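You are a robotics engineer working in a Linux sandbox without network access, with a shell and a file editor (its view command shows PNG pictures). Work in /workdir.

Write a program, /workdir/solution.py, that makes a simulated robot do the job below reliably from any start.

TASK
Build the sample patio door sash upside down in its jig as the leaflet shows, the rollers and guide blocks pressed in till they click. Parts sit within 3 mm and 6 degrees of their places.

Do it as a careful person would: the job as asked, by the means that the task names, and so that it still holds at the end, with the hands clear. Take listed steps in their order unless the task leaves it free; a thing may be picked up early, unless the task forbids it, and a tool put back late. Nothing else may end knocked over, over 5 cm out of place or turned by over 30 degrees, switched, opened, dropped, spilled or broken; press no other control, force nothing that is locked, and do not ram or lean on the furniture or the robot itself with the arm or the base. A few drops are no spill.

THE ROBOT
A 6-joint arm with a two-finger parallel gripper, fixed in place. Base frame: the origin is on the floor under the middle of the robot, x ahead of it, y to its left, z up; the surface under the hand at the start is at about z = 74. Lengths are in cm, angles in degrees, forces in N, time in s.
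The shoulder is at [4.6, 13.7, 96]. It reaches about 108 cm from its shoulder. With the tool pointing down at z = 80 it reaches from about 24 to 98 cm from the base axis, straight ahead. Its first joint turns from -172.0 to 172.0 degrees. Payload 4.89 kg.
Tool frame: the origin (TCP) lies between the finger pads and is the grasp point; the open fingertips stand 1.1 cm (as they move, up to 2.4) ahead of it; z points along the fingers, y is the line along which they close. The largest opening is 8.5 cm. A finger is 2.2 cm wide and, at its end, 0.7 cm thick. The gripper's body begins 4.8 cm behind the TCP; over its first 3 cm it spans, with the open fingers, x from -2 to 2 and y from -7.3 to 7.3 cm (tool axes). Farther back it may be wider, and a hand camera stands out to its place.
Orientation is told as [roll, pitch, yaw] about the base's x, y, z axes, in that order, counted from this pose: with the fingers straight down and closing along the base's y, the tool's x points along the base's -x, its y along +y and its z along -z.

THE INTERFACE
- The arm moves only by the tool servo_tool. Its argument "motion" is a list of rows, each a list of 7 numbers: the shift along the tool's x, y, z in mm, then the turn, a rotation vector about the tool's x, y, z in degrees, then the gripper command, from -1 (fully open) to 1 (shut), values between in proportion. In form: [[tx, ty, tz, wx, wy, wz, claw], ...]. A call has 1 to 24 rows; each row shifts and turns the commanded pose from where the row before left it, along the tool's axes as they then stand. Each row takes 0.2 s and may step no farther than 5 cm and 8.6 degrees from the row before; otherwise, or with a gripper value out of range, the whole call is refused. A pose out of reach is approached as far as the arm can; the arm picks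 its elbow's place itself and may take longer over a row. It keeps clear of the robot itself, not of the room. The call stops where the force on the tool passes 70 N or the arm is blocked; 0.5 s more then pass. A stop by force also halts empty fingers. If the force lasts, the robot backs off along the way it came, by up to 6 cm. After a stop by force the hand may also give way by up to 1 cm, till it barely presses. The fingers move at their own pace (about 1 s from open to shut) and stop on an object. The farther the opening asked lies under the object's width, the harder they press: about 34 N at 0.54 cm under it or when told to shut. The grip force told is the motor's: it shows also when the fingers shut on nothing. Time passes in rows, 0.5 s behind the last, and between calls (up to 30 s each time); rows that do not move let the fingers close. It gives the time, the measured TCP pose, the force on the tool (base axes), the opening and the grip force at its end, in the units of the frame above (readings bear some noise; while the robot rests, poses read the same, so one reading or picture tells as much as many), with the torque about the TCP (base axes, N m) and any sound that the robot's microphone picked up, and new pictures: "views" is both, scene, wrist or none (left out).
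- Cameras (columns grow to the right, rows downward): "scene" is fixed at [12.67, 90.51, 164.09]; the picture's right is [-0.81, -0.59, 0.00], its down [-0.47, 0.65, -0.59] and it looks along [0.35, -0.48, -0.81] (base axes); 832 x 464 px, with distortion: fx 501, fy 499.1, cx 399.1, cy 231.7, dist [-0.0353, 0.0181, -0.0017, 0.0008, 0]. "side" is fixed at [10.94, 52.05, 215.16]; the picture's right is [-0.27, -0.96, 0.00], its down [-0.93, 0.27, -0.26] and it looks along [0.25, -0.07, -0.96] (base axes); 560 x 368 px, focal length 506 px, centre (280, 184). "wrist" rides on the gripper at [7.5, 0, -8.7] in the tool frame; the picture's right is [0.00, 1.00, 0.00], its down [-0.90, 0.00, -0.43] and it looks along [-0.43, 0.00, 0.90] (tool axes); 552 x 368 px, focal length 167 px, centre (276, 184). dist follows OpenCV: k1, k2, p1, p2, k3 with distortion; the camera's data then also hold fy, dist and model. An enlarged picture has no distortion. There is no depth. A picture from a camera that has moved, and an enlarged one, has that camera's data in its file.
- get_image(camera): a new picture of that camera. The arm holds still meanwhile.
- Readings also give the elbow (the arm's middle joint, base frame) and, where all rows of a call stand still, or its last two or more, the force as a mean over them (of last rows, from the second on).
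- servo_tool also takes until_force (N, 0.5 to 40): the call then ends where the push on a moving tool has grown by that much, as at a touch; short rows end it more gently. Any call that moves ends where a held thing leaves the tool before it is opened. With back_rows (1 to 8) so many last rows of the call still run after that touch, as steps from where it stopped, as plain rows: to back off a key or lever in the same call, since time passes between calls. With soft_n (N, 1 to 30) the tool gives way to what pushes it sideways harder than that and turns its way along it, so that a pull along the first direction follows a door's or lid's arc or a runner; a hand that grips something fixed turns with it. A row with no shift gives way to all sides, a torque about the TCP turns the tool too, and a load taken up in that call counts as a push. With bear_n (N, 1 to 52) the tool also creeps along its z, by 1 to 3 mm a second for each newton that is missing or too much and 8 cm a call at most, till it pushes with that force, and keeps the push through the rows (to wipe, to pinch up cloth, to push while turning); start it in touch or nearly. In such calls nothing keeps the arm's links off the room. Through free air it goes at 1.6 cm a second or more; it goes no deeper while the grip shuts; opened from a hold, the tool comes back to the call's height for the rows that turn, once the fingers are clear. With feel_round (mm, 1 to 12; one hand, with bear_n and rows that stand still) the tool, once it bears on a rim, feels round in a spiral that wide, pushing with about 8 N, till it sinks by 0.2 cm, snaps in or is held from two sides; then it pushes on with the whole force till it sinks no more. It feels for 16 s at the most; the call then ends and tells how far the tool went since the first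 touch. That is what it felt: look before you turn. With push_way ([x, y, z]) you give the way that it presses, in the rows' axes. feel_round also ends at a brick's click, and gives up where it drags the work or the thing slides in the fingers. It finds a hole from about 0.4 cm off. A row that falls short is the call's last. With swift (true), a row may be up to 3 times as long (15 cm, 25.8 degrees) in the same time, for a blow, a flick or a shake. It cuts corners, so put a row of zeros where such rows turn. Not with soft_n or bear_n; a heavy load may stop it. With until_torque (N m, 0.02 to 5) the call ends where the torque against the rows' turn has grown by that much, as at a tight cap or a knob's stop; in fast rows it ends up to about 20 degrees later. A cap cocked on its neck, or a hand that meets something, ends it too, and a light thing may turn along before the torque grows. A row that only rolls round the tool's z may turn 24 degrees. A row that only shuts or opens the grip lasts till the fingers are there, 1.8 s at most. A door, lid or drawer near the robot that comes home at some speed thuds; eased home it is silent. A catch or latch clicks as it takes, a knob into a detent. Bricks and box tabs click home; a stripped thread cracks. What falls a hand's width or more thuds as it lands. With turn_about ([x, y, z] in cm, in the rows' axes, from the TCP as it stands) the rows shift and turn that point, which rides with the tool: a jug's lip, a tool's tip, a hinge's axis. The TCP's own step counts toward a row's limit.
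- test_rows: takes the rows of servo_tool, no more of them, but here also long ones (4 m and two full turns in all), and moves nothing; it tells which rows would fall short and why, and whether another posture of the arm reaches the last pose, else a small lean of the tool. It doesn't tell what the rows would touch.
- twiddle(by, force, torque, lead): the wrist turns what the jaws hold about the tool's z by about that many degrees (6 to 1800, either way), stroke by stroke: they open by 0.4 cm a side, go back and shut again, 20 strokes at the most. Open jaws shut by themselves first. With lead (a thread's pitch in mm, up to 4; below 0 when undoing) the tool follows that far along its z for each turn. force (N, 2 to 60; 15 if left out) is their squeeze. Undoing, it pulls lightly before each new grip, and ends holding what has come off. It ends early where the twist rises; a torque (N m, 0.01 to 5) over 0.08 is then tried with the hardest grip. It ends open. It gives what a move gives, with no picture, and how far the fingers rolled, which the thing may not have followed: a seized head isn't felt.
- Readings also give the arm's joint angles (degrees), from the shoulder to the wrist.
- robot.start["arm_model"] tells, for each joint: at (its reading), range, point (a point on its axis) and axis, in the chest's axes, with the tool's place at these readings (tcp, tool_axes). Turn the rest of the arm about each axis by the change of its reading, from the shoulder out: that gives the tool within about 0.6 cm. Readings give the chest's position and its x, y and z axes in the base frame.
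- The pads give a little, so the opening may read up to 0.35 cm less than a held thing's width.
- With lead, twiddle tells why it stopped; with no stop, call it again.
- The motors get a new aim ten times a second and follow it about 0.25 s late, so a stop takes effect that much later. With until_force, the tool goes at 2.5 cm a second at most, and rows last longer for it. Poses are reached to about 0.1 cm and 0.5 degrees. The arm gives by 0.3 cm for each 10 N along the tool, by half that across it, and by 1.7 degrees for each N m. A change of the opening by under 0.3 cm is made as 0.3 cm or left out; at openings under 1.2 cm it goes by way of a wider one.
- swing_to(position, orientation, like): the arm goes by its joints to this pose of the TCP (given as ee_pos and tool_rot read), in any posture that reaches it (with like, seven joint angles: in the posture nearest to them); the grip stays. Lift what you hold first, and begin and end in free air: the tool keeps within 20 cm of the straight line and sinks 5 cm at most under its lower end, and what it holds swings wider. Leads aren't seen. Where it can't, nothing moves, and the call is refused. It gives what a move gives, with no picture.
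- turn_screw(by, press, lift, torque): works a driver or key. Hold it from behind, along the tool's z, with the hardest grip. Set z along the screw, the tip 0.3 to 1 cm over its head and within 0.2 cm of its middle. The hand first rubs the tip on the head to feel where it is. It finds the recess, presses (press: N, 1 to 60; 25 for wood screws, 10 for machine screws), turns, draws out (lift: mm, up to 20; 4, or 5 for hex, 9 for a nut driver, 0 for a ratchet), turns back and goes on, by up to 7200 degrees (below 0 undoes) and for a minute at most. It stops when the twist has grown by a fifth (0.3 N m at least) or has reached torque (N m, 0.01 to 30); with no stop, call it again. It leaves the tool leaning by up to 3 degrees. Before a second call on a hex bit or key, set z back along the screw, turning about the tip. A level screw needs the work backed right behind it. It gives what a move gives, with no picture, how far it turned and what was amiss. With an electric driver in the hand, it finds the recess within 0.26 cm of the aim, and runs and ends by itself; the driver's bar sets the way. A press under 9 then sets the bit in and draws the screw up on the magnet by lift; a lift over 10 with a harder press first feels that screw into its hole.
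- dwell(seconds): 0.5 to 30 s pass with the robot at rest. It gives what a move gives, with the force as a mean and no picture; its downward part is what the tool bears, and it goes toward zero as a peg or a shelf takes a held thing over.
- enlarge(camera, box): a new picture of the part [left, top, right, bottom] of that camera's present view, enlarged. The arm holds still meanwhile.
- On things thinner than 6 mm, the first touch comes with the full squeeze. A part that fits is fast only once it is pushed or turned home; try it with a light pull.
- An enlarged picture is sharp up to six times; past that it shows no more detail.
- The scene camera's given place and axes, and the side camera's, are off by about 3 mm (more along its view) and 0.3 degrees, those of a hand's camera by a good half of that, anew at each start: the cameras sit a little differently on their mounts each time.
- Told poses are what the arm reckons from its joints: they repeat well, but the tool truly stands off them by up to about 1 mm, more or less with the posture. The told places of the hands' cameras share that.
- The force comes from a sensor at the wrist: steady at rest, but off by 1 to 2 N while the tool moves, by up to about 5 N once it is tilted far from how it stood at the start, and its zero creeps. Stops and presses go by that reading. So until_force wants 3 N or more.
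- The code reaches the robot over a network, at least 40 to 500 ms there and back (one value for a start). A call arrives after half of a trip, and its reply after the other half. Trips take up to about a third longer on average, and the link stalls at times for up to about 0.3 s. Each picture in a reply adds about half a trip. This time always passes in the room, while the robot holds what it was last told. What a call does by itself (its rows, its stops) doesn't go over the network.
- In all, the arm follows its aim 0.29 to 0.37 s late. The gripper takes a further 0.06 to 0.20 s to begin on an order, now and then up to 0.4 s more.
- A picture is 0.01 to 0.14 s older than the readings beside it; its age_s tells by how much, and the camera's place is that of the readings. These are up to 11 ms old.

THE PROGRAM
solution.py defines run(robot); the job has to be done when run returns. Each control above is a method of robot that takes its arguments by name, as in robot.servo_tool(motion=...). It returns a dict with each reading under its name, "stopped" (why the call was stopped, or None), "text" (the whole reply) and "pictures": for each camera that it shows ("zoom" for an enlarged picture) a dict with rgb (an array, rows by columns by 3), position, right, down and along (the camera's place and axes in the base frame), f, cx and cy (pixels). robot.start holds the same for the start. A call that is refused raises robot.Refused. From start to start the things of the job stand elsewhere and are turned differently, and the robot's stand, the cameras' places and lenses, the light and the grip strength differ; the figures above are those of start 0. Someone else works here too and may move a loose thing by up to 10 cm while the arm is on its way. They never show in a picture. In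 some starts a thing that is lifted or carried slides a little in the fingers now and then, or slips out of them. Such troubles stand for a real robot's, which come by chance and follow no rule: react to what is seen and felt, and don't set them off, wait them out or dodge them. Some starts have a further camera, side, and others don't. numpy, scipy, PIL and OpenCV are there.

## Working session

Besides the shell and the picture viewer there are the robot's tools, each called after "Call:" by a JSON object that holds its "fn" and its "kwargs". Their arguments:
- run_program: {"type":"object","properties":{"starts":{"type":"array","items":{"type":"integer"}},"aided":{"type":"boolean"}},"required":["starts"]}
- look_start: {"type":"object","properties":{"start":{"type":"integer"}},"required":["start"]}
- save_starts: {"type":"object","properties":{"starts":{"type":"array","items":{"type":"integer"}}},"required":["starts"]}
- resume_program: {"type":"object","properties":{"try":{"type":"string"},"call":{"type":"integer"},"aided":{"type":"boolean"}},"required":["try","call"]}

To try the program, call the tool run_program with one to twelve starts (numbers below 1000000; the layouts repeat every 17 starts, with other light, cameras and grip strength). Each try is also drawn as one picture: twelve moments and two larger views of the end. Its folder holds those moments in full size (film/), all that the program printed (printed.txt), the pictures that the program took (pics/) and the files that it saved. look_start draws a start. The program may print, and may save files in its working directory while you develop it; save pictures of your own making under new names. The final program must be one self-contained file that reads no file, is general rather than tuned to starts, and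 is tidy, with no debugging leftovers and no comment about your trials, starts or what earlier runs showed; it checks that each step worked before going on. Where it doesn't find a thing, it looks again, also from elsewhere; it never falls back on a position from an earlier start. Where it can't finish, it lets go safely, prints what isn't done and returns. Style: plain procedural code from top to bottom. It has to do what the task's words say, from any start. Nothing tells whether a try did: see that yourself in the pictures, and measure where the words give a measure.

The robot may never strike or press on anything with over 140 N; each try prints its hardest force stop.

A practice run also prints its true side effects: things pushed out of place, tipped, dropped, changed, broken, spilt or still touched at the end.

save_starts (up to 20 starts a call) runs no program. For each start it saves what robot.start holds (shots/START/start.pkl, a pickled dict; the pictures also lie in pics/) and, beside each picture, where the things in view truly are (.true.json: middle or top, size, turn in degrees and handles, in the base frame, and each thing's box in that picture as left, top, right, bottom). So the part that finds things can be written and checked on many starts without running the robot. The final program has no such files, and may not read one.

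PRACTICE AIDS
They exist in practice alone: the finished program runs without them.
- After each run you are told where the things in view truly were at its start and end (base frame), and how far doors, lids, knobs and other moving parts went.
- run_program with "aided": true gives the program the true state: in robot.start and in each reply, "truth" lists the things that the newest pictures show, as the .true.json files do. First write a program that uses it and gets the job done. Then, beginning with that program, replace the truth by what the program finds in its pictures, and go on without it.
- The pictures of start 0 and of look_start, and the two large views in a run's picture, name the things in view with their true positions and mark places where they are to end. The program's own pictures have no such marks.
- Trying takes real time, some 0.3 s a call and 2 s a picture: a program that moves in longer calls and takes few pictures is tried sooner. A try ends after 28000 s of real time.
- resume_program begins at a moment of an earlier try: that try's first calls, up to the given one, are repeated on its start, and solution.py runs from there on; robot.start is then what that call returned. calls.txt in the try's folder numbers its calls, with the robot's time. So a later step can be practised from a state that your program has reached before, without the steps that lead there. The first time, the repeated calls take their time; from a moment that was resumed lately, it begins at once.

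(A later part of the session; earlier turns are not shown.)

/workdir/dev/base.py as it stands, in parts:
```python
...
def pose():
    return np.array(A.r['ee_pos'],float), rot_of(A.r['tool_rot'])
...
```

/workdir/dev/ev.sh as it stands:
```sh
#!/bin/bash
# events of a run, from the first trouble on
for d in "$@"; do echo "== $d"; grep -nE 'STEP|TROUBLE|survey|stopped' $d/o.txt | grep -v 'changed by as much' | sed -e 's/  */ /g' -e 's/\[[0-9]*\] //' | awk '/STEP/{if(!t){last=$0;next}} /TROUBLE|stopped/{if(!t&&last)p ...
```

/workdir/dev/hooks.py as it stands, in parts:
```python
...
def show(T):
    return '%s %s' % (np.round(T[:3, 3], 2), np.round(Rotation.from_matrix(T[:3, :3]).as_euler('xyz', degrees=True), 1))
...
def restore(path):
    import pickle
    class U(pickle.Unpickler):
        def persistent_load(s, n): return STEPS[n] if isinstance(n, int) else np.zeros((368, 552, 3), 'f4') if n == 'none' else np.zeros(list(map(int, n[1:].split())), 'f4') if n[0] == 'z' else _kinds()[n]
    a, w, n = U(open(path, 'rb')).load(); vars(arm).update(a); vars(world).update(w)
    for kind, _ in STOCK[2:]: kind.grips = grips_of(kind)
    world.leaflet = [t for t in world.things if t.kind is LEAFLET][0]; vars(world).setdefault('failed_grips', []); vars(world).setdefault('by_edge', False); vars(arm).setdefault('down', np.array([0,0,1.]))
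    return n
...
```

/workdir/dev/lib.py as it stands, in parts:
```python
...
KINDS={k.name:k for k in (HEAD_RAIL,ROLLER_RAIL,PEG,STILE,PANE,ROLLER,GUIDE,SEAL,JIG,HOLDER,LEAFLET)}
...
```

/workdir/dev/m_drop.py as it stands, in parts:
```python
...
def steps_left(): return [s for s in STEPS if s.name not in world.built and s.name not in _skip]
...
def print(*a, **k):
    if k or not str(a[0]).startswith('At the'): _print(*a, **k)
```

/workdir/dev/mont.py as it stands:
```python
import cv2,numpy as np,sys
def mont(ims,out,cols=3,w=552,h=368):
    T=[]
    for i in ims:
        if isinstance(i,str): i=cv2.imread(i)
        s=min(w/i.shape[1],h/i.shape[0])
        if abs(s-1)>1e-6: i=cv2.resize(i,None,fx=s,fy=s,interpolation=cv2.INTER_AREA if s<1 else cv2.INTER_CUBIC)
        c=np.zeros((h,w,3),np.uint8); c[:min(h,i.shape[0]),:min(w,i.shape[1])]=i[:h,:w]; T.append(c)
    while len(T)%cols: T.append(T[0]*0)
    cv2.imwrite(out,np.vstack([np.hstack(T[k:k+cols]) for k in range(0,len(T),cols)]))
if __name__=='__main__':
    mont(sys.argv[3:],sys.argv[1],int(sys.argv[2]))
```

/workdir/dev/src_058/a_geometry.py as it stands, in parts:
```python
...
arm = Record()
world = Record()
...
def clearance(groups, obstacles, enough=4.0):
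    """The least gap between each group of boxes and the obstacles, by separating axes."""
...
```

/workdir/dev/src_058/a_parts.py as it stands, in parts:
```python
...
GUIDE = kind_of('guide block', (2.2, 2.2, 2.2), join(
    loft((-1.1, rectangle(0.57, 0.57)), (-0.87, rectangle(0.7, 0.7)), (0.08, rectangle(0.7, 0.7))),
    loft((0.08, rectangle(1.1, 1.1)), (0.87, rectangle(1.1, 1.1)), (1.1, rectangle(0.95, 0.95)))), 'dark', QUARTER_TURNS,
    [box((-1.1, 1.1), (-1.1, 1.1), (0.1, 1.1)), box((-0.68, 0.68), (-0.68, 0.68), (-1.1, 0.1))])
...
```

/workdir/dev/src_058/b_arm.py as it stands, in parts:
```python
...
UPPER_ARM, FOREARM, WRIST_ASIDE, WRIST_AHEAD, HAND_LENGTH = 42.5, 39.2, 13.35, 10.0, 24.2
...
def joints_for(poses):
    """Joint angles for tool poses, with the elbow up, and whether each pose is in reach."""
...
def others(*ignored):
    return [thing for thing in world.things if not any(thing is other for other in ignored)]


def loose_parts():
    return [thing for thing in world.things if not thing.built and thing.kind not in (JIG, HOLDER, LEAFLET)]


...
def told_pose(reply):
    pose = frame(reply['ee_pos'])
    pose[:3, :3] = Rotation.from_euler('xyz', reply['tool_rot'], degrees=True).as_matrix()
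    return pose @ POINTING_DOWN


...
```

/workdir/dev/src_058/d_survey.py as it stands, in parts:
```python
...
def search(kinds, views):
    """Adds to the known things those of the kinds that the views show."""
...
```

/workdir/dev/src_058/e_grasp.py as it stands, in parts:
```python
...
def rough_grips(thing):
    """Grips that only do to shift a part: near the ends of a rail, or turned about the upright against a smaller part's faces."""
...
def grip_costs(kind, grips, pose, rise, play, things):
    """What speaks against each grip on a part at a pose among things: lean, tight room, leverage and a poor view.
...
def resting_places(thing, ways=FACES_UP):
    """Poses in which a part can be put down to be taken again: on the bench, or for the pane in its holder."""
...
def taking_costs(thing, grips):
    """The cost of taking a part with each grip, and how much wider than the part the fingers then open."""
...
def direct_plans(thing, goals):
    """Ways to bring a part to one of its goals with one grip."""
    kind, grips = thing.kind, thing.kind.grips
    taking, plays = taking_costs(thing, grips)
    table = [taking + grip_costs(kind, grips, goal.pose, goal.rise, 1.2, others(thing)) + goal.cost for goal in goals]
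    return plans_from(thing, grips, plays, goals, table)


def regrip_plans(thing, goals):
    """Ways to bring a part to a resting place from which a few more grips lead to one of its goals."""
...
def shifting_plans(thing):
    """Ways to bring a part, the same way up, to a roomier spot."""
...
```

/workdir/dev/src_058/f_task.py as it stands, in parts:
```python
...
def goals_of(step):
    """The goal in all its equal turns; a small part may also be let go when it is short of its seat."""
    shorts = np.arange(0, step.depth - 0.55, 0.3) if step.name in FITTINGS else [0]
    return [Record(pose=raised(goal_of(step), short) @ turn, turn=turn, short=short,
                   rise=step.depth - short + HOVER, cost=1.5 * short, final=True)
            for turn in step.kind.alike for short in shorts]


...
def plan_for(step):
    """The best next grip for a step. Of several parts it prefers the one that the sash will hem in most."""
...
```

```bash
cd /workdir; N=70 W=200 dev/ev.sh runs/059_start5; N=200 W=200 dev/ev.sh runs/059_start7 | tail -32;  N=200 W=200 dev/ev.sh runs/059_start11 | tail -50
```

```text
== runs/059_start5
36:STEP head rail head rail 2.78 pick [61.78 72.79 78.17] [180. -15. 78.5] place [73.54 47.02 78.97] [-180. -15. 90.] 2.60 0.00 True
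53:TROUBLE the head rail slipped out of the fingers
68:survey: missing [] []
70:STEP head rail corner peg 16.67 pick [63.59 46.04 79.33] [180. 0. 169.3] place [69.61 28. 79.33] [180. -0. 30.] 2.50 30 False
90:TROUBLE there is no way to take the head rail
101:survey: missing [] []
103:TROUBLE there is no way to take the head rail
114:survey: missing [] []
116:TROUBLE there is no way to take the head rail
127:survey: missing [] []
129:TROUBLE there is no way to take the head rail
140:survey: missing [] []
142:TROUBLE there is no way to take the head rail
154:survey: missing [] []
156:TROUBLE there is no way to take the head rail
167:survey: missing [] []
169:TROUBLE there is no way to take the head rail
346:survey: missing [] []
348:STEP second upper peg corner peg 9.27 pick [55.41 54.77 76.87] [180. 30. -32.2] place [61.33 42.5 92.58] [180. -60. -0.] 1.60 0.00 True
376:STEP roller rail roller rail 1.28 pick [54.14 21.78 77.36] [180. 0. -85.8] place [63.47 32.59 93.36] [180. 0. -89.8] 2.60 0.00 True
394:TROUBLE the roller rail slipped out of the fingers
416:survey: missing [] []
418:STEP roller rail roller rail 22.74 pick [57.18 29.98 78.08] [147.8 26. 74.5] place [55.38 2.09 86.71] [ 180. -60. -150.] 4.40 0.00 False
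446:STEP roller rail roller rail 6.56 pick [52.45 3. 86.06] [180. -60. -60.4] place [63.47 31.99 94.39] [180. 30. -89.8] 2.60 0.00 True
475:STEP first roller roller 14.69 pick [47.3 15.89 76.36] [180. -45. -77.2] place [52.36 19.53 76.81] [180. 45. -60.] 5.00 0.00 False
312:STEP second upper peg corner peg 9.41 pick [55.52 55.79 76.87] [180. 30. -33.1] place [61.33 42.5 92.58] [180. -60. -0.] 1.60 0.00 True
493:TROUBLE the roller slipped out of the fingers
520:survey: missing [] []
522:STEP first roller roller 16.96 pick [47.88 22.83 77.03] [ 179.9 12. -134. ] place [51.51 23.88 77.34] [-180. -45. -90.] 1.40 0.00 False
546:STEP first roller roller 9.48 pick [51.57 19.93 77.53] [180. -60. 90.] place [63.49 28.19 97.52] [180. 30. 90.4] 0.84 0.00 True
584:STEP second roller roller 13.26 pick [70.59 8.13 76.46] [-180. 0. -155.6] place [61.6 38.04 95.66] [-0.4 90. 0. ] 5.00 0.00 True
621:STEP first guide block guide block 3.07 pick [76.5 17.84 77.38] [-180. -0. -130.] place [63.5 22.65 97.18] [180. 0. -89.6] 2.20 0.00 True
637:TROUBLE the guide block slipped out of the fingers
674:survey: missing [] []
676:STEP first guide block guide block 3.62 pick [72. 15.92 77.38] [ 180. -0. -110.2] place [63.5 22.65 97.18] [180. 0. -89.6] 2.20 0.00 True
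709:STEP second guide block guide block 7.60 pick [60.09 8.49 76.43] [-179.9 -53. -36.2] place [63.43 41.92 97.41] [180. 15. -89.7] 2.20 0.00 True
744:STEP dust seal dust seal 3.50 pick [67.06 -4.75 77.6 ] [180. 0. 165.] place [63.47 32.58 97.1 ] [180. 0. -89.7] 1.14 0.00 True
621:STEP first guide block guide block 3.07 pick [76.5 17.84 77.38] [-180. -0. -130.] place [63.5 22.65 97.18] [180. 0. -89.6] 2.20 0.00 True
760:TROUBLE the dust seal slipped out of the fingers
777:survey: missing [] []
779:STEP dust seal dust seal 20.84 pick [63.4 7.64 76.75] [180. 30. 163.1] place [53.31 4.05 76.97] [-180. -60. -150.] 2.33 0.00 False
803:STEP dust seal dust seal 9.06 pick [50.15 5.29 76.98] [180. -60. -59.2] place [63.48 31.35 97.38] [-180. 30. -89.7] 1.14 0.00 True
806:TROUBLE the place is out of reach
809:TROUBLE the place is out of reach
812:TROUBLE the place is out of reach
815:TROUBLE the place is out of reach
818:TROUBLE the place is out of reach
821:TROUBLE the place is out of reach
824:TROUBLE the place is out of reach
247:STEP second stile stile 1.02 pick [84.32 17.99 84.52] [180. 0. 166.3] place [68.46 52.47 88.52] [180. 0. 179.7] 3.20 0.00 True
262:TROUBLE the stile slipped out of the fingers
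283:survey: missing [] []
285:STEP second stile stile 11.05 pick [76.12 16.77 76.77] [180. -0. 92.9] place [66.48 12. 76.77] [180. -0. 150.] 2.60 0.00 False
307:STEP second stile stile 6.60 pick [65.32 12.73 77.05] [180. 45. 150.2] place [68.45 50.99 85.45] [180. -45. 89.7] 2.60 0.00 True
336:STEP pane pane 1.66 pick [63.15 68.08 87.79] [177.7 -15. 58.4] place [68.5 42.27 90.2 ] [180. -15. 89.9] 0.60 0.00 True
510:STEP second roller roller 16.37 pick [81.54 37.27 76.47] [-180. -0. -170.] place [66.74 48.1 95.67] [ 0.2 90. 0. ] 5.00 0.00 True
527:TROUBLE the roller slipped out of the fingers
548:survey: missing [] []
550:STEP second roller roller 23.43 pick [75.93 42.29 76.7 ] [180. 15. -22.3] place [83.7 21.56 76.7 ] [-180. 15. -150.] 5.00 0.00 False
574:STEP second roller roller 13.05 pick [85.01 22.33 76.47] [-180. 0. -150.2] place [66.74 48.1 95.67] [ 0.2 90. 0. ] 5.00 0.00 True
611:STEP first guide block guide block 10.25 pick [55.94 89.82 76.78] [-180. 45. -109.9] place [68.49 34.4 97.08] [-180. -45. -90.2] 2.20 0.00 True
657:STEP second guide block guide block 25.71 pick [56.33 90.84 76.78] [180. -45. 68.9] place [56.47 40.79 76.78] [180. -45. 90.] 2.20 0.00 False
664:TROUBLE there is no way to take the second guide block
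677:survey: missing [] []
679:TROUBLE there is no way to take the second guide block
692:survey: missing [] []
694:TROUBLE there is no way to take the second guide block
707:survey: missing [] []
709:TROUBLE there is no way to take the second guide block
722:survey: missing [] []
724:TROUBLE there is no way to take the second guide block
737:survey: missing [] []
739:TROUBLE there is no way to take the second guide block
768:survey: missing [] []
770:STEP second guide block guide block 7.28 pick [61.78 9.33 77.32] [180. 0. 117.8] place [70.48 14. 77.32] [180. 0. 120.] 1.36 0 False
786:TROUBLE the guide block slipped out of the fingers
805:survey: missing [] []
807:STEP second guide block guide block 3.24 pick [66.38 12.09 77.39] [-180. 0. -145.2] place [68.54 52.46 97.19] [-180. 0. -90.2] 2.20 0.00 True
814:STEP second guide block guide block 7.20 pick [66.58 11.77 77.32] [-180. 0. -148.] place [56.48 20. 77.32] [-180. 0. -150.] 1.36 0 False
834:STEP second guide block guide block 7.29 pick [56.55 19.97 77.32] [-180. 0. -149.9] place [70.48 14. 77.32] [-180. 0. -150.] 1.36 0 False
657:STEP second guide block guide block 25.71 pick [56.33 90.84 76.78] [180. -45. 68.9] place [56.47 40.79 76.78] [180. -45. 90.] 2.20 0.00 False
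854:TROUBLE there is no way to take the second guide block
867:survey: missing [] []
869:STEP dust seal dust seal 2.70 pick [56.15 11.19 77.62] [-180. 0. -171.2] place [68.5 42.56 97.12] [-180. 0. -90.2] 1.14 0.00 True
885:TROUBLE the dust seal slipped out of the fingers
917:survey: missing ['dust seal'] []
922:TROUBLE no dust seal was found
974:survey: missing [] []
976:TROUBLE there is no way to take the dust seal
988:survey: missing [] []
990:TROUBLE there is no way to take the dust seal
1002:survey: missing [] []
1004:TROUBLE there is no way to take the dust seal
1016:survey: missing [] []
1018:TROUBLE there is no way to take the dust seal
1030:survey: missing [] []
1032:TROUBLE there is no way to take the dust seal
1044:survey: missing [] []
1046:TROUBLE there is no way to take the dust seal
```

```bash
cd /workdir; sed -n '803,830p' runs/059_start7/o.txt | cut -c1-420; echo; sed -n '657,666p;739,770p' runs/059_start11/o.txt | grep -v 'cand\|servo' | cut -c1-220; sed -n '885,976p' runs/059_start11/o.txt | grep -v 'cand\|servo' | cut -c1-220
```

```text
[134] STEP dust seal dust seal 9.06 pick [50.15  5.29 76.98] [180.  -60.  -59.2] place [63.48 31.35 97.38] [-180.    30.   -89.7] 1.14 0.00 True
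[134]   servo 1  [0.08 0.09] t1378.1 [58.9, 7.25, 81.14] [0.0, 60.1, 30.3] F[-0.7, -0.8, 2.3] w3.16  
[135]   servo 23  [0.13 0.3 ] t1383.1 [27.52, 6.16, 95.31] [-0.5, 59.5, 119.5] F[-2.5, 1.0, 4.2] w3.16  out of reach, approached as far as the arm can: row 18 (row 18: the arm would meet the robot's body; short by 0.4 cm and 1.0 degrees)
[135] TROUBLE the place is out of reach
[135] DUMP 682 dust seal upset
[135]   servo 2  [0.12 0.29] t1384.2 [27.56, 6.2, 95.3] [-0.4, 59.5, 119.5] F[-2.4, 1.0, 4.2] w3.16  out of reach, approached as far as the arm can: row 1 (row 1: the arm would meet the robot's body; short by 4.0 cm and 0.0 degrees)
[135] TROUBLE the place is out of reach
[135] DUMP 683 dust seal upset
[135]   servo 2  [0.12 0.29] t1385.2 [27.56, 6.2, 95.3] [-0.4, 59.5, 119.5] F[-2.2, 1.0, 4.1] w3.16  out of reach, approached as far as the arm can: row 1 (row 1: the arm would meet the robot's body; short by 4.0 cm and 0.0 degrees)
[135] TROUBLE the place is out of reach
[135] DUMP 684 dust seal upset
[135]   servo 2  [0.12 0.29] t1386.3 [27.56, 6.2, 95.31] [-0.4, 59.5, 119.5] F[-2.5, 1.0, 4.4] w3.16  out of reach, approached as far as the arm can: row 1 (row 1: the arm would meet the robot's body; short by 4.0 cm and 0.0 degrees)
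[135] TROUBLE the place is out of reach
[135] DUMP 685 dust seal upset
[135]   servo 2  [0.12 0.29] t1387.3 [27.56, 6.2, 95.31] [-0.4, 59.5, 119.5] F[-2.4, 1.0, 4.2] w3.16  out of reach, approached as far as the arm can: row 1 (row 1: the arm would meet the robot's body; short by 4.0 cm and 0.0 degrees)
[135] TROUBLE the place is out of reach
[135] DUMP 686 dust seal upset
[135]   servo 2  [0.12 0.29] t1388.3 [27.56, 6.2, 95.3] [-0.4, 59.5, 119.5] F[-2.3, 0.8, 4.2] w3.16  out of reach, approached as far as the arm can: row 1 (row 1: the arm would meet the robot's body; short by 4.0 cm and 0.0 degrees)
[135] TROUBLE the place is out of reach
[135] DUMP 687 dust seal upset
[135]   servo 2  [0.12 0.29] t1389.3 [27.56, 6.2, 95.31] [-0.4, 59.5, 119.5] F[-2.2, 0.9, 4.1] w3.16  out of reach, approached as far as the arm can: row 1 (row 1: the arm would meet the robot's body; short by 4.0 cm and 0.0 degrees)
[135] TROUBLE the place is out of reach
[135] DUMP 688 dust seal upset
[135] FAILED dust seal the dust seal could not be brought to its place
[135]   servo 2  [0.12 0.29] t1390.4 [27.56, 6.2, 95.31] [-0.4, 59.5, 119.5] F[-2.5, 1.0, 4.1] w3.16  out of reach, approached as far as the arm can: row 1 (row 1: the arm would meet the robot's body; short by 4.0 cm and 0.0 degrees)

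[127] STEP second guide block guide block 25.71 pick [56.33 90.84 76.78] [180.  -45.   68.9] place [56.47 40.79 76.78] [180. -45.  90.] 2.20 0.00 False
[128] look guide block [56.72 92.04 75.07] [180.    0.  164.4] [ 3.  5.  3.  1. 10.  3.] 0.39 107 shift [  0.09 116.86] ERR [-11.78  59.34 -19.23] yaw 164.4/-92.0 tilt 0.0/0
[128] DUMP 544 second guide block
[128] TROUBLE there is no way to take the second guide block
[128] DUMP 544 second guide block upset
[133] TROUBLE there is no way to take the second guide block
[133] DUMP 629 second guide block upset
[134] lean [0.06 0.06] [487.96 -56.78  29.77 -71.61 -32.92] ERR [-0.08 -0.04  0.03] yaw 89.8/-90.0 tilt 0.1/0
[134]    refit guide block 0.47 ERR [-11.77  59.14 -19.23] yaw 160.9/-92.0 tilt 0.0/0
[137]    locate guide block 5 [61.78  9.33 75.07] [180.    0.   27.8] cover 1.14 q 0.74 388 merit 0.84 ERR [-0.02 -0.07 -0.03] yaw 27.8/28.0 tilt 0.0/180
[137] survey: missing [] []
[137] DUMP 657 second guide block
[140] STEP second guide block guide block 7.28 pick [61.78  9.33 77.32] [180.    0.  117.8] place [70.48 14.   77.32] [180.   0. 120.] 1.36 0 False
[154] TROUBLE the dust seal slipped out of the fingers
[154] DUMP 758 dust seal upset
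[155] lean [0.08 0.13] [ 516.21  -64.58   34.94 -104.43   -2.15] ERR [-0.08 -0.04  0.05] yaw 89.8/-90.0 tilt 0.1/0
[158]    locate dust seal 8 [90.22 43.5  75.16] [-23.9   0.1   0.2] cover 0.29 q 0.38 75 merit 0.11 ERR [34.02 32.3  -0.04] yaw 0.2/8.0 tilt 23.9/0
[158]    locate dust seal 8 [90.23 43.5  75.16] [  24.    -0.6 -179.7] cover 0.29 q 0.38 75 merit 0.11 ERR [34.03 32.3  -0.04] yaw -179.7/8.0 tilt 24.0/0
[159]    locate dust seal 8 [72.3  46.45 76.63] [-167.8  -89.3 -131.1] cover 0.01 q 0.73 142 merit 0.01 ERR [16.1  35.25  1.43] yaw -131.1/8.0 tilt 89.3/0
[160]    locate dust seal 6 [90.47 43.28 75.24] [  9.9   4.6 177.7] cover -0.33 q 0.26 429 merit 0.00 ERR [34.27 32.08  0.04] yaw 177.7/8.0 tilt 10.9/0
[161]    locate dust seal 8 [90.22 43.5  75.16] [-23.9   0.1   0.2] cover 0.29 q 0.38 75 merit 0.11 ERR [34.02 32.3  -0.04] yaw 0.2/8.0 tilt 23.9/0
[162]    locate dust seal 8 [90.23 43.5  75.16] [  24.    -0.6 -179.7] cover 0.29 q 0.38 75 merit 0.11 ERR [34.03 32.3  -0.04] yaw -179.7/8.0 tilt 24.0/0
[163]    locate dust seal 8 [72.3  46.45 76.63] [-167.8  -89.3 -131.1] cover 0.01 q 0.73 142 merit 0.01 ERR [16.1  35.25  1.43] yaw -131.1/8.0 tilt 89.3/0
[163] survey: missing ['dust seal'] []
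[163] in place? dust seal [-0.03  0.02  0.23] [-0.09  0.05 -0.  ] 0.36 70 ERR [12.27 31.38 19.4 ] yaw 89.8/8.0 tilt 0.1/0
[163] DUMP 791 dust seal
[163] TROUBLE no dust seal was found
[163] DUMP 791 dust seal upset
[164] lean [0.07 0.09] [ 493.59  -80.27   17.78 -141.92  -23.33] ERR [-0.08 -0.04  0.04] yaw 89.8/-90.0 tilt 0.1/0
[166]    locate dust seal 5 [69.7  86.46 76.17] [-89.4  54.3  59.8] cover -0.06 q 0.27 317 merit 0.00 ERR [13.5  75.26  0.97] yaw 59.8/8.0 tilt 89.6/0
[167]    locate dust seal 8 [72.29 46.43 76.64] [-167.4  -89.7 -131. ] cover 0.06 q 0.69 145 merit 0.04 ERR [16.09 35.23  1.44] yaw -131.0/8.0 tilt 89.7/0
[168]    locate dust seal 8 [89.51 43.5  75.15] [ 23.8   6.4 177.2] cover 0.28 q 0.34 86 merit 0.10 ERR [33.31 32.3  -0.05] yaw 177.2/8.0 tilt 24.6/0
[168]    locate dust seal 8 [94.3   7.55 75.04] [-46.1 -10.4 102.4] cover 0.12 q 0.44 54 merit 0.05 ERR [38.1  -3.65 -0.16] yaw 102.4/8.0 tilt 47.0/0
[169]    locate dust seal 6 [87.58 48.66 77.13] [151.8  43.2  66.1] cover -0.06 q 0.15 23 merit -0.00 ERR [31.38 37.46  1.93] yaw 66.1/8.0 tilt 50.1/0
[170]    locate dust seal 8 [72.29 46.43 76.64] [-167.4  -89.7 -131. ] cover 0.06 q 0.69 145 merit 0.04 ERR [16.09 35.23  1.44] yaw -131.0/8.0 tilt 89.7/0
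[171]    locate dust seal 8 [89.51 43.5  75.15] [ 23.8   6.4 177.2] cover 0.28 q 0.34 86 merit 0.10 ERR [33.31 32.3  -0.05] yaw 177.2/8.0 tilt 24.6/0
[172]    locate dust seal 8 [94.3   7.55 75.04] [-46.1 -10.4 102.4] cover 0.12 q 0.44 54 merit 0.05 ERR [38.1  -3.65 -0.16] yaw 102.4/8.0 tilt 47.0/0
[173]    locate dust seal 5 [94.88  9.41 74.83] [-48.5 -16.2 103.8] cover 0.21 q 0.23 325 merit 0.05 ERR [38.68 -1.79 -0.37] yaw 103.8/8.0 tilt 50.5/0
[174]    locate dust seal 8 [72.29 46.43 76.64] [-167.4  -89.7 -131. ] cover 0.06 q 0.69 145 merit 0.04 ERR [16.09 35.23  1.44] yaw -131.0/8.0 tilt 89.7/0
[175]    locate dust seal 8 [89.51 43.5  75.15] [ 23.8   6.4 177.2] cover 0.28 q 0.34 86 merit 0.10 ERR [33.31 32.3  -0.05] yaw 177.2/8.0 tilt 24.6/0
[175]    locate dust seal 8 [94.3   7.55 75.04] [-46.1 -10.4 102.4] cover 0.12 q 0.44 54 merit 0.05 ERR [38.1  -3.65 -0.16] yaw 102.4/8.0 tilt 47.0/0
[176]    locate dust seal 6 [72.28 46.41 76.55] [  4.5 -89.8  57. ] cover 0.32 q 0.76 299 merit 0.39 ERR [16.08 35.21  1.35] yaw 57.0/8.0 tilt 89.8/0
[176] survey: missing [] []
[176] DUMP 852 dust seal
[177] TROUBLE there is no way to take the dust seal
```

```bash
cd /workdir; cat > dev/t19.py <<'E'
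from lib import *
restore('/workdir/runs/059_start2/s_594.pkl')
step=steps_left()[0]; print(step.name)
thing=[t for t in loose_parts() if t.kind is GUIDE][0]
print(show(thing.pose))
kind,grips=thing.kind,thing.kind.grips
taking,plays=taking_costs(thing,grips)
print('taking finite',np.isfinite(taking).sum(), 'of', len(taking))
for k in np.nonzero(np.isfinite(taking))[0][::4]: print('  ',show(thing.pose@grips.tools[k]),grips.widths[k],taking[k].round(2))
goals=goals_of(step)
onward=np.min([grip_costs(kind, grips, goal.pose, goal.rise, 1.2, others(thing)) + goal.cost for goal in goals], 0)
print('onward',np.isfinite(onward).sum(), set(grips.widths[np.isfinite(onward)]))
rests=resting_places(thing); print(len(rests))
resting = np.array([grip_costs(kind, grips, rest.pose, rest.rise, 1.6, others(thing)) for rest in rests])
for up in (1,0,-1):
    sel=[i for i,r in enumerate(rests) if round(r.pose[2,2])==up]
    print(up,len(sel), [(w,np.isfinite(resting[sel][:,grips.widths==w]).sum()) for w in set(grips.widths)], 'with taking',np.isfinite(resting[sel]+taking).sum(),'with onward',np.isfinite(resting[sel]+onward).sum())
E
cd dev; python3 t19.py
```

```text
second guide block
[55.91  3.9  75.04] [180.   -0.  -65.5]
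taking finite 20 of 484
   [55.91  3.9  77.28] [-180.     0.  -155.5] 1.36 2.04
   [55.91  3.9  76.66] [-180.     0.  -155.5] 2.2 2.85
   [55.34  3.64 76.87] [-180.    15.  -155.5] 2.2 4.38
   [55.91  3.9  76.96] [180.   -0.  -65.5] 2.2 3.64
   [55.65  4.47 76.87] [180.  -15.  -65.5] 2.2 4.13
onward 60 {np.float64(2.2)}
216
1 36 [(np.float64(1.36), np.int64(0)), (np.float64(2.2), np.int64(3040))] with taking 0 with onward 1608
0 144 [(np.float64(1.36), np.int64(0)), (np.float64(2.2), np.int64(3524))] with taking 0 with onward 88
-1 36 [(np.float64(1.36), np.int64(140)), (np.float64(2.2), np.int64(528))] with taking 668 with onward 0
```

```bash
cd /workdir; grep DUMP runs/059_start5/o.txt | head; cat > dev/t20.py <<'E'
from lib import *
restore('/workdir/runs/059_start5/'+sys.argv[1])
for t in world.things: print(t.kind.name, show(t.pose))
step=steps_left()[0]; print(step.name)
thing=[t for t in loose_parts() if t.kind is step.kind][0]
for grips in (thing.kind.grips, rough_grips(thing)):
    taking,plays=taking_costs(thing,grips)
    print('taking finite',np.isfinite(taking).sum(), 'of', len(taking))
    for k in np.argsort(taking)[:6]: print('  ',show(thing.pose@grips.tools[k]),grips.widths[k],taking[k].round(2))
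print(len(resting_places(thing)), len(regrip_plans(thing,goals_of(step))), len(shifting_plans(thing)))
for t in loose_parts(): print(t.kind.name, t.shifts, clearance((t.pose@t.kind.bulk)[None,None],(thing.pose@thing.kind.bulk)[None],8))
E
ls runs/059_start5/pics | tail -30
```

```text
[22] DUMP 39 head rail upset
[28] DUMP 56 head rail
[30] DUMP 74 head rail
[30] DUMP 74 head rail upset
[31] DUMP 91 head rail
[31] DUMP 91 head rail upset
[32] DUMP 108 head rail
[32] DUMP 108 head rail upset
[33] DUMP 125 head rail
[33] DUMP 125 head rail upset
175_zoom.json
175_zoom.png
177_zoom.json
177_zoom.png
179_zoom.json
179_zoom.png
182_zoom.json
182_zoom.png
184_zoom.json
184_zoom.png
186_zoom.json
186_zoom.png
188_zoom.json
188_zoom.png
191_zoom.json
191_zoom.png
193_zoom.json
193_zoom.png
196_zoom.json
196_zoom.png
198_zoom.json
198_zoom.png
200_zoom.json
200_zoom.png
202_zoom.json
202_zoom.png
204_zoom.json
204_zoom.png
206_zoom.json
206_zoom.png
```

View /workdir/runs/059_start5/film.png

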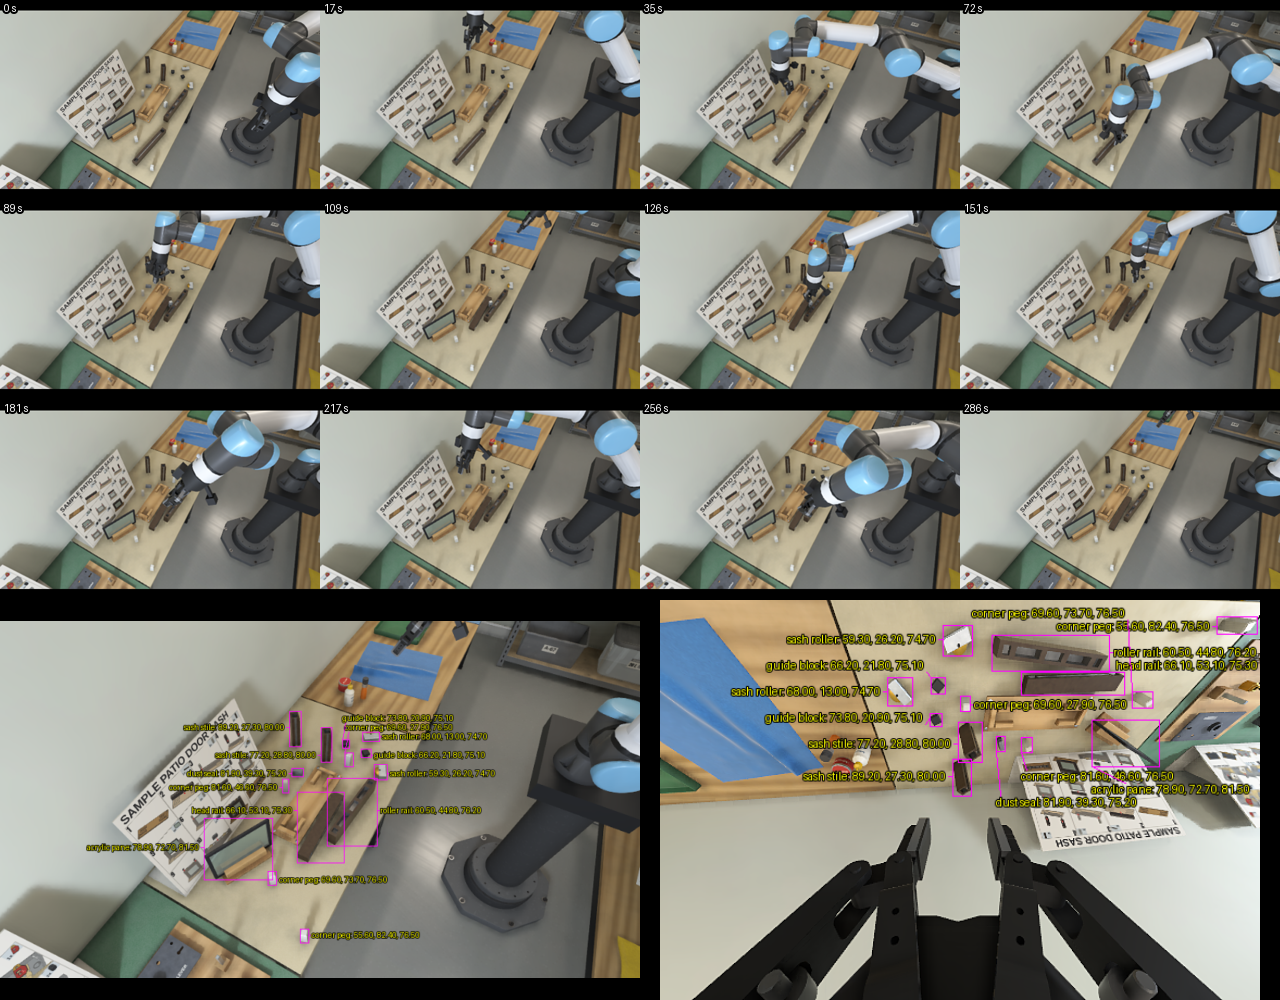

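```bash
cd /workdir/dev; python3 t20.py s_074.pkl
```

```text
leaflet [87.19 66.87 74.  ] [0.  0.  1.2]
jig [73.54 47.56 73.94] [ 0.  0. 90.]
pane holder [79.18 72.65 73.94] [ 0.   0.  65.3]
roller rail [60.51 44.9  76.14] [ 0.   0.  84.3]
pane [78.98 72.73 81.44] [-2.4  0.1 65. ]
stile [77.27 28.88 79.94] [  0.    0.  127.3]
stile [89.29 27.36 79.94] [  0.    0.  131.1]
guide block [66.26 21.89 75.04] [  0.    0.  138.1]
guide block [73.81 20.93 75.04] [  0.    0.  115.4]
corner peg [55.63 82.44 76.44] [  0.    0.  109.1]
roller [59.29 26.3  74.64] [ 90.    0.  113.3]
corner peg [69.62 73.85 76.44] [ 0.   0.  48.9]
dust seal [81.92 39.38 75.14] [ 0.   0.  23.9]
corner peg [81.67 46.64 76.44] [ 0.   0.  28.6]
roller [68.09 13.01 74.64] [90.  0. 34.]
head rail [66.2  53.16 75.24] [-90.    0.   91.3]
corner peg [69.59 27.96 76.44] [  0.    0.  -89.7]
head rail
taking finite 0 of 1600
   [69.56 50.24 75.24] [-90.    0.   91.3] 2.6 inf
   [69.56 50.24 75.24] [ 90.    0.  -88.7] 2.6 inf
   [69.26 50.24 75.24] [-90.    0.   91.3] 2.6 inf
   [69.26 50.24 75.24] [ 90.    0.  -88.7] 2.6 inf
   [68.96 50.23 75.24] [-90.    0.   91.3] 2.6 inf
   [68.96 50.23 75.24] [ 90.    0.  -88.7] 2.6 inf
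taking finite 128 of 4800
   [66.05 59.66 77.29] [180.    0.  -88.7] 3.2 5.76
   [66.05 59.66 77.29] [180.    0.  -88.7] 3.2 5.76
   [66.05 59.66 77.29] [180.   -0.   91.3] 3.2 5.86
   [66.05 59.66 77.29] [180.   -0.   91.3] 3.2 5.86
   [66.05 59.66 77.59] [180.    0.  -88.7] 3.2 6.0
   [66.05 59.66 77.59] [180.    0.  -88.7] 3.2 6.0
72 0 0
roller rail 0 [1.58]
pane 0 [7.69]
stile 0 [8.]
stile 0 [8.]
guide block 0 [8.]
guide block 0 [8.]
corner peg 0 [8.]
roller 0 [8.]
corner peg 0 [8.]
dust seal 0 [8.]
corner peg 0 [8.]
roller 0 [8.]
head rail 0 [-2.6]
corner peg 1 [8.]
```

```bash
cd /workdir/dev; cat > t21.py <<'E'
from lib import *
import re
rows=[]
for f in sorted(glob.glob('/workdir/runs/0[45]*/o.txt')):
    for l in open(f):
        m=re.search(r'servo .* t[\d.]+ (\[[^\]]*\]) (\[[^\]]*\])',l)
        if m:
            p=told_pose(dict(ee_pos=eval(m[1]),tool_rot=eval(m[2])))
            rows.append((f.split('/')[-2],p,'out of reach' in l, l[l.find('out of reach'):][40:160].strip()))
P=np.array([r[1] for r in rows]); J,ok=joints_for(P)
W=P[:,:3,3]-HAND_LENGTH*P[:,:3,2]-arm.shoulder
R=norm(W[:,:2],axis=1)
print(len(P))
print('bend pct',np.percentile(J[:,2],[50,90,99,99.9,100]),'radius',np.percentile(R,[0,.1,1,10]))
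seen=set()
for k in np.argsort(R)[:400]:
    if rows[k][0] not in seen and len(seen)<12: seen.add(rows[k][0]); print(rows[k][0],show(P[k]),J[k],W[k],R[k].round(1),rows[k][2])
seen=set()
for k,r in enumerate(rows):
    if r[2] and r[0] not in seen: seen.add(r[0]); print('OOR',r[0],show(P[k]),J[k],r[3])
E
python3 t21.py; grep -h "meet the robot" /workdir/runs/*/o.txt | wc -l;  grep -l "out of reach" /workdir/runs/*/o.txt
```

```text
18583
bend pct [ 79.54 113.3  133.46 146.8  154.12] radius [21.3  31.17 36.49 51.37]
054_start126 [ 40.55   4.92 103.34] [ 179.9   34.8 -179.9] [-25.64 -45.43 147.08 133.66  75.56 -21.61] [20.74  4.85 27.21] 21.3 False
059_start7 [27.52  6.16 95.31] [-179.5  -59.5  -60.5] [ 35.32 -22.05 154.12 123.27 149.1  -79.47] [11.07 24.2  11.59] 26.6 True
054_start125 [ 41.03  19.06 112.07] [177.5  29.7 179.4] [ 11.11 -30.43 127.05 126.24  93.31  10.17] [23.04 18.13 37.07] 29.3 False
050_start6 [ 43.26  18.25 112.01] [177.8  30.  179.4] [  8.89 -27.93 126.13 128.18  92.55   8.22] [25.16 17.45 36.95] 30.6 False
052_start6 [ 43.28  18.27 112.02] [177.6  29.8 179.2] [  8.81 -27.86 125.99 127.93  92.39   8.34] [25.25 17.42 37.  ] 30.7 False
055_start125 [ 43.6   18.79 112.03] [177.4  30.  179.6] [  9.45 -27.07 125.7  128.65  92.33   8.52] [25.51 17.78 36.97] 31.1 False
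057_start125 [ 43.45  18.97 112.13] [177.7  29.5 179.4] [ 10.13 -26.82 125.13 127.76  92.99   9.34] [25.53 18.12 37.18] 31.3 False
059_start2 [ 48.45   8.19 112.18] [177.9  29.6 179.3] [-11.44 -26.79 124.93 126.96  82.65  -9.4 ] [30.49  7.45 37.21] 31.4 False
049_start7 [ 48.69   8.09 112.12] [177.6  29.5 179.5] [-11.86 -26.44 124.77 126.93  82.07  -9.96] [30.78  7.18 37.16] 31.6 False
041_start85 [ 46.38  13.84 111.34] [172.2  25.5 178.5] [ -4.9  -26.5  124.25 122.79  80.75  -3.11] [29.98 10.83 36.98] 31.9 False
059_start10 [46.68 12.64 92.11] [178.9  75.2 148.6] [ 25.28  40.49 143.73 249.19 142.86  20.71] [20.47 24.43  2.29] 31.9 False
043_start6 [ 46.42  14.91 111.3 ] [172.5  25.7 178.4] [ -2.53 -25.7  124.05 123.94  82.1   -0.84] [29.93 12.04 36.92] 32.3 False
OOR 059_start7 [27.52  6.16 95.31] [-179.5  -59.5  -60.5] [ 35.32 -22.05 154.12 123.27 149.1  -79.47] rm can: row 18 (row 18: the arm would meet the robot's body; short by 0.4 cm and 1.0 degrees)
8
/workdir/runs/028_start39/o.txt
/workdir/runs/059_start7/o.txt
```

```bash
cd /workdir; grep -n "guide block" runs/059_start11/o.txt | sed -n 1,40p | cut -c1-200; grep -n "DROP" runs/059_start11/o.txt
```

```text
23:[21]    cand guide block [72.8  15.43 75.07] [ 0.  0. 21.] 0.82 0.53 2
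25:[21]    cand guide block [62.02 20.39 75.07] [ 0.   0.  -2.3] 0.79 0.52 1
31:[21]    cand guide block [56.96 91.93 75.07] [ 0.   0.  98.2] 0.64 0.20 0
32:[21]    cand guide block [56.75 91.96 75.07] [108.5  90.    0. ] 0.60 0.18 0
173:[42]    refit guide block 0.14 ERR [ 2.54 -1.13 -0.03] yaw 0.7/-18.0 tilt 0.0/90
174:[47]    cand guide block [56.76 91.93 75.07] [108.9  90.    0. ] 0.57 0.16 1
175:[47]    cand guide block [59.17 21.43 75.07] [-151.9   90.     0. ] 0.55 0.11 0
176:[47]    cand guide block [58.96 21.68 75.07] [90.   0.  20.9] 0.51 0.09 0
177:[47]    cand guide block [76.88 92.43 75.07] [156. -90.   0.] 0.43 0.08 0
178:[47]    cand guide block [76.26 92.34 75.07] [59. 90.  0.] 0.42 0.08 0
179:[47]    cand guide block [63.42 89.57 75.07] [117.4 -90.    0. ] 0.43 0.07 0
180:[47]    cand guide block [63.38 89.58 75.07] [90.   0.  26.4] 0.42 0.07 0
181:[47]    cand guide block [73.32 92.   75.07] [180.    0.   18.2] 0.41 0.05 0
182:[47]    cand guide block [73.08 91.71 75.07] [ 0.   0.  41.5] 0.41 0.05 0
273:[62]    refit guide block 0.19 ERR [11.01  5.85 -0.03] yaw 19.2/28.0 tilt 0.0/180
274:[62]    refit guide block 0.59 ERR [-2.7  70.48 -0.03] yaw 60.8/-18.0 tilt 90.0/90
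276:[67]    cand guide block [59.29 21.43 75.07] [-162.   90.    0.] 0.80 0.46 1
277:[67]    cand guide block [61.93  9.85 75.07] [ 0.   0.  28.3] 0.60 0.22 0
278:[67]    cand guide block [61.79  9.66 75.07] [90.   0.   3.6] 0.49 0.15 0
279:[67]    cand guide block [76.23 92.38 75.07] [62. 90.  0.] 0.45 0.08 0
280:[67]    cand guide block [76.72 92.39 75.07] [148.6 -90.    0. ] 0.42 0.08 0
281:[67]    cand guide block [63.12 89.5  75.07] [ 0.   0.  61.8] 0.41 0.07 0
282:[67]    cand guide block [63.38 89.6  75.07] [-147.9  -90.     0. ] 0.41 0.07 0
539:[112]    refit guide block 0.57 ERR [-2.71 70.5  -0.03] yaw 59.7/-18.0 tilt 90.0/90
611:[123] STEP first guide block guide block 10.25 pick [55.94 89.82 76.78] [-180.    45.  -109.9] place [68.49 34.4  97.08] [-180.   -45.   -90.2] 2.20 0.00 True
616:[123] look guide block [56.76 91.97 75.07] [-68.9  90.    0. ] [-2. 19. 11. 12.  9. 11.] 0.49 99 shift [  0.1  178.74] ERR [-2.64 70.57 -0.03] yaw 58.4/-18.0 tilt 90.0/90
617:[123] DUMP 508 first guide block
618:[124] STEP first guide block guide block 15.75 pick [57.2  22.13 76.78] [180.   45.  161.4] place [68.47 30.98 97.08] [180.  -45.   89.8] 2.20 0.00 True
625:[124] look guide block [59.43 21.39 75.07] [-161.5   90.     0. ] [20.  7.  6.  5. 11.  2.] 0.54 83 shift [0.14 0.01] ERR [ 0.03 -0.01 -0.03] yaw 71.5/-18.0 tilt 90.0/90
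636:[124] hold guide block [ 0.17 -0.01  0.  ] [ 0. -0. -0.] 0.75 85 ERR [-0.06 -0.08 -0.04] yaw 89.7/-90.0 tilt 0.1/1 prior ERR [-0.05 -0.2  -0.17] ya
641:[124] ENTRY first guide block 0.61
647:[124] placed first guide block [ 0.01 -0.01  0.34] [ 0.17  0.04 -0.79] 0.76 83 ERR [-0.03 -0.04  0.21] yaw 89.0/-92.0 tilt 0.2/0
652:[124] PRESS first guide block 7 0.12 [68.46 32.66 97.79] [180.    0.   89.8]
654:[124] PRESS first guide block 20 0.01 True
656:[124] DUMP 539 first guide block built
657:[127] STEP second guide block guide block 25.71 pick [56.33 90.84 76.78] [180.  -45.   68.9] place [56.47 40.79 76.78] [180. -45.  90.] 2.20 0.00 False
662:[128] look guide block [56.72 92.04 75.07] [180.    0.  164.4] [ 3.  5.  3.  1. 10.  3.] 0.39 107 shift [  0.09 116.86] ERR [-11.78  59.34 -19.23] yaw 164.4/-92.0 tilt 0.0/0
663:[128] DUMP 544 second guide block
664:[128] TROUBLE there is no way to take the second guide block
665:[128] DUMP 544 second guide block upset
47:[23] DROP head rail [54.   70.61 96.07] [ 0.   0.  89.4]
157:[42] DROP stile [67.61 30.47 89.46] [ 0.   0.  89.8]
257:[61] DROP stile [76.56 26.52 87.65] [180.   -0.  -99.8]
522:[111] DROP roller [82.08 36.23 96.47] [ 70.5   7.1 103.6]
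781:[141] DROP guide block [66.33 11.46 76.62] [180.   -0.   28.9]
880:[154] DROP dust seal [ 69.94  33.29 101.51] [-0.1  0.  59.2]
```

```bash
cd /workdir; grep -h "locate\|cand dust\|look dust" runs/058_start128/o.txt | cut -c1-200; ls runs/059_start11/pics | grep png | tr '\n' ' ' | cut -c1-1500; cat dev/pic.py
```

```text
[9]    cand dust seal [75.86 -7.1  74.64] [ 90.    0.  101.5] 0.68 0.23 1
[9]    cand dust seal [71.13 -8.62 75.74] [-93.  90.   0.] 0.42 0.07 0
[9]    cand dust seal [63.09 80.27 75.14] [180.    0.  167.2] 0.36 0.06 0
[9]    cand dust seal [65.88 87.87 75.14] [ 0.   0.  11.5] 0.33 0.05 0
[9]    cand dust seal [66.02 81.31 74.64] [ 90.   0. 137.] 0.33 0.05 0
[9]    cand dust seal [63.05 81.3  74.64] [-90.    0.  144.6] 0.32 0.05 0
[9]    cand dust seal [55.97 81.26 74.64] [90.   0.  36.1] 0.32 0.05 0
[9]    cand dust seal [65.45 80.49 75.14] [  0.    0.  168.5] 0.32 0.04 0
[9]    cand dust seal [67.65 81.16 74.64] [90.   0.  34.1] 0.31 0.04 0
[9]    cand dust seal [55.83 80.04 75.14] [180.    0.   20.9] 0.30 0.04 0
[13] look dust seal [75.85 -7.29 74.64] [ 90.    0.  100.6] [ 12.   3. -21.  -3. -11. -11.] 0.41 110 shift [0.19 0.96] ERR [-0.05 -0.29 -0.06] yaw 100.6/-79.0 tilt 90.0/90
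[13] look dust seal [57.52  8.66 75.74] [-60.7 -90.    0. ] [ 48.   4.   7. -10. -12.  15.] 0.75 105 shift [0.06 0.66] ERR [ 0.02 -0.14 -0.06] yaw -60.7/-61.0 tilt 90.0/90
[14] look dust seal [57.53  8.63 75.74] [-61. -90.   0.] [40. 20.  2. 12.  8. -8.] 0.78 84 shift [0.03 0.34] ERR [ 0.03 -0.17 -0.06] yaw -61.0/-61.0 tilt 90.0/90
000_scene.png 000_side.png 000_wrist.png 002_zoom.png 005_zoom.png 007_zoom.png 010_zoom.png 012_zoom.png 015_zoom.png 017_zoom.png 019_zoom.png 023_zoom.png 025_zoom.png 028_zoom.png 030_zoom.png 037_zoom.png 053_zoom.png 055_zoom.png 057_zoom.png 060_zoom.png 062_zoom.png 064_zoom.png 067_zoom.png 069_zoom.png 076_zoom.png 088_zoom.png 097_zoom.png 102_zoom.png 110_zoom.png 119_zoom.png 125_zoom.png 135_zoom.png 144_zoom.png 148_zoom.png 149_zoom.png 164_zoom.png 166_zoom.png 168_zoom.png 170_zoom.png 173_zoom.png 175_zoom.png 177_zoom.png 179_zoom.png 182_zoom.png 184_zoom.png 186_zoom.png 188_zoom.png 190_zoom.png 196_zoom.png 197_zoom.png 207_zoom.png 208_zoom.png 217_zoom.png 218_zoom.png 223_zoom.png 224_zoom.png 237_zoom.png 238_zoom.png 242_zoom.png 243_zoom.png 248_zoom.png 249_zoom.png 262_zoom.png 264_zoom.png 266_zoom.png 268_zoom.png 270_zoom.png 272_zoom.png 274_zoom.png 276_zoom.png 282_zoom.png 283_zoom.png 292_zoom.png 293_zoom.png 299_zoom.png 300_zoom.png 305_zoom.png 306_zoom.png 317_zoom.png 318_zoom.png 327_zoom.png 328_zoom.png 332_zoom.png 339_zoom.png 340_zoom.png 346_zoom.png 351_zoom.png 358_zoom.png 366_zoom.png 375_zoom.png 380_zoom.png 394_zoom.png 400_zoom.png 409_zoom.png 417_zoom.png 422_zoom.png 430_zoom.png 438_zoom.png 444_zoom.png 454_zoom.png 462_zoom.png 475_zoom.png 489_zoom.png 491_zoom.png 493_zoom.png 495_zoom.png 497_zoom.png 499_zoom.png 501_zoom.png 503_zoom.png 510_zoom.png 519_zoom.png 525_zoom.png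 530_zoom.png 540_zoom.png 548
# usage: pic.py run pattern [max]: the wrist zoom pictures taken just before log lines that match
import sys,re,glob,os,json,cv2,numpy as np
d,pat=sys.argv[1:3]; mx=int(sys.argv[3]) if len(sys.argv)>3 else 4
fs=sorted(glob.glob(d+'/pics/*zoom.json'),key=lambda f:int(os.path.basename(f).split('_')[0])); J=[json.load(open(f)) for f in fs]
from scipy.spatial.transform import Rotation as R
last=None; out=[]; k0=0
for l in open(d+'/o.txt'):
    m=re.search(r' t([\d.]+) \[(.*?)\] \[(.*?)\]',l)
    if m: last=m
    if re.search(pat,l) and len(out)<mx:
        p=np.array(eval(last[2])); Rm=R.from_euler('xyz',eval(last[3]),degrees=True).as_matrix()@np.diag([-1,1,-1]); c=p+Rm@[7.5,0,-8.75]
        k=next((k for k in range(k0,len(J)) if np.linalg.norm(J[k]['position']-c)<0.2),None)
        if k is None: continue
        k0=k+1; im=cv2.imread(fs[k][:-4]+'png'); im=(255*(im/255)**.7).astype('u1'); print(fs[k],l[:150].strip()); out.append(cv2.resize(im,(480,320),interpolation=cv2.INTER_AREA))
while len(out)%3: out.append(0*out[0])
cv2.imwrite(sys.argv[4] if len(sys.argv)>4 else '/tmp/a.png',np.vstack([np.hstack(out[i:i+3]) for i in range(0,len(out),3)]))
```

```bash
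cd /workdir; python3 - <<'E'
import cv2,numpy as np
a=[cv2.imread('runs/059_start11/pics/%s_zoom.png'%n) for n in ('510','519','540','503')]
a=[(255*(i/255)**.7).astype('u1') for i in a]
cv2.imwrite('/tmp/a.png',np.vstack([np.hstack(a[:2]),np.hstack(a[2:])]))
E
```

```text
(no output)
```

View /tmp/a.png

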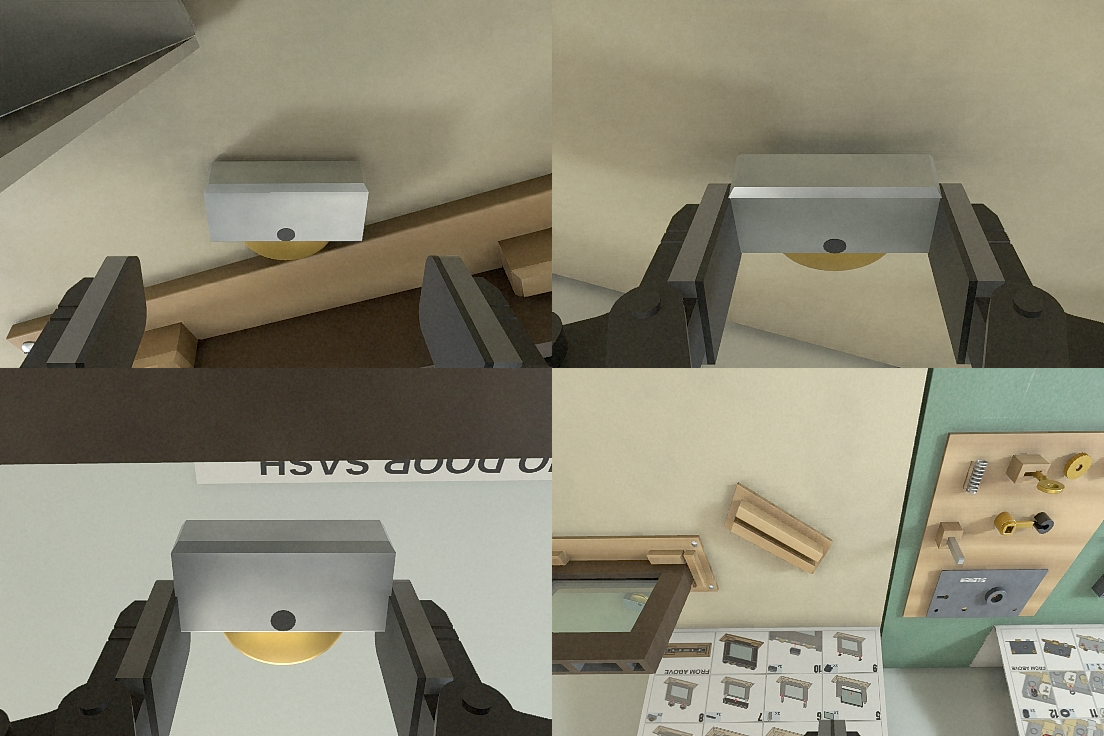

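```bash
cd /workdir/dev; cat > t20.py <<'E'
from lib import *
restore('/workdir/runs/'+sys.argv[1])
kind=KINDS[sys.argv[2]]
step=[s for s in steps_left() if s.kind is kind][0]; print(step.name, 'jig',show(world.jig.pose))
thing=[t for t in loose_parts() if t.kind is step.kind][0]; print(show(thing.pose))
for grips in (thing.kind.grips, rough_grips(thing)):
    taking,plays=taking_costs(thing,grips)
    print('taking finite',np.isfinite(taking).sum(), 'of', len(taking))
    for k in np.argsort(taking)[:4]:
        if np.isfinite(taking[k]): print('  ',show(thing.pose@grips.tools[k]),grips.widths[k],taking[k].round(2))
print('rests',len(resting_places(thing)),'direct',len(direct_plans(thing,goals_of(step))),'regrip', len(regrip_plans(thing,goals_of(step))),'shift', len(shifting_plans(thing)))
try:
    plan=plan_for(step); print(plan.thing.kind.name,plan.cost,'pick', show(plan.thing.pose @ plan.tool), 'place', show(plan.goal.pose @ plan.tool), 'part',show(plan.goal.pose), plan.width, plan.skew, plan.goal.final)
except Trouble as t: print(t)
E
python3 t20.py 059_start11/s_852.pkl "dust seal"
```

```text
dust seal jig [68.4  42.55 73.97] [ 0.   0.  90.1]
[72.28 46.41 76.55] [  4.5 -89.8  57. ]
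taking finite 0 of 1172
taking finite 0 of 7032
rests 216 direct 0 regrip 0 shift 0
there is no way to take the dust seal
```

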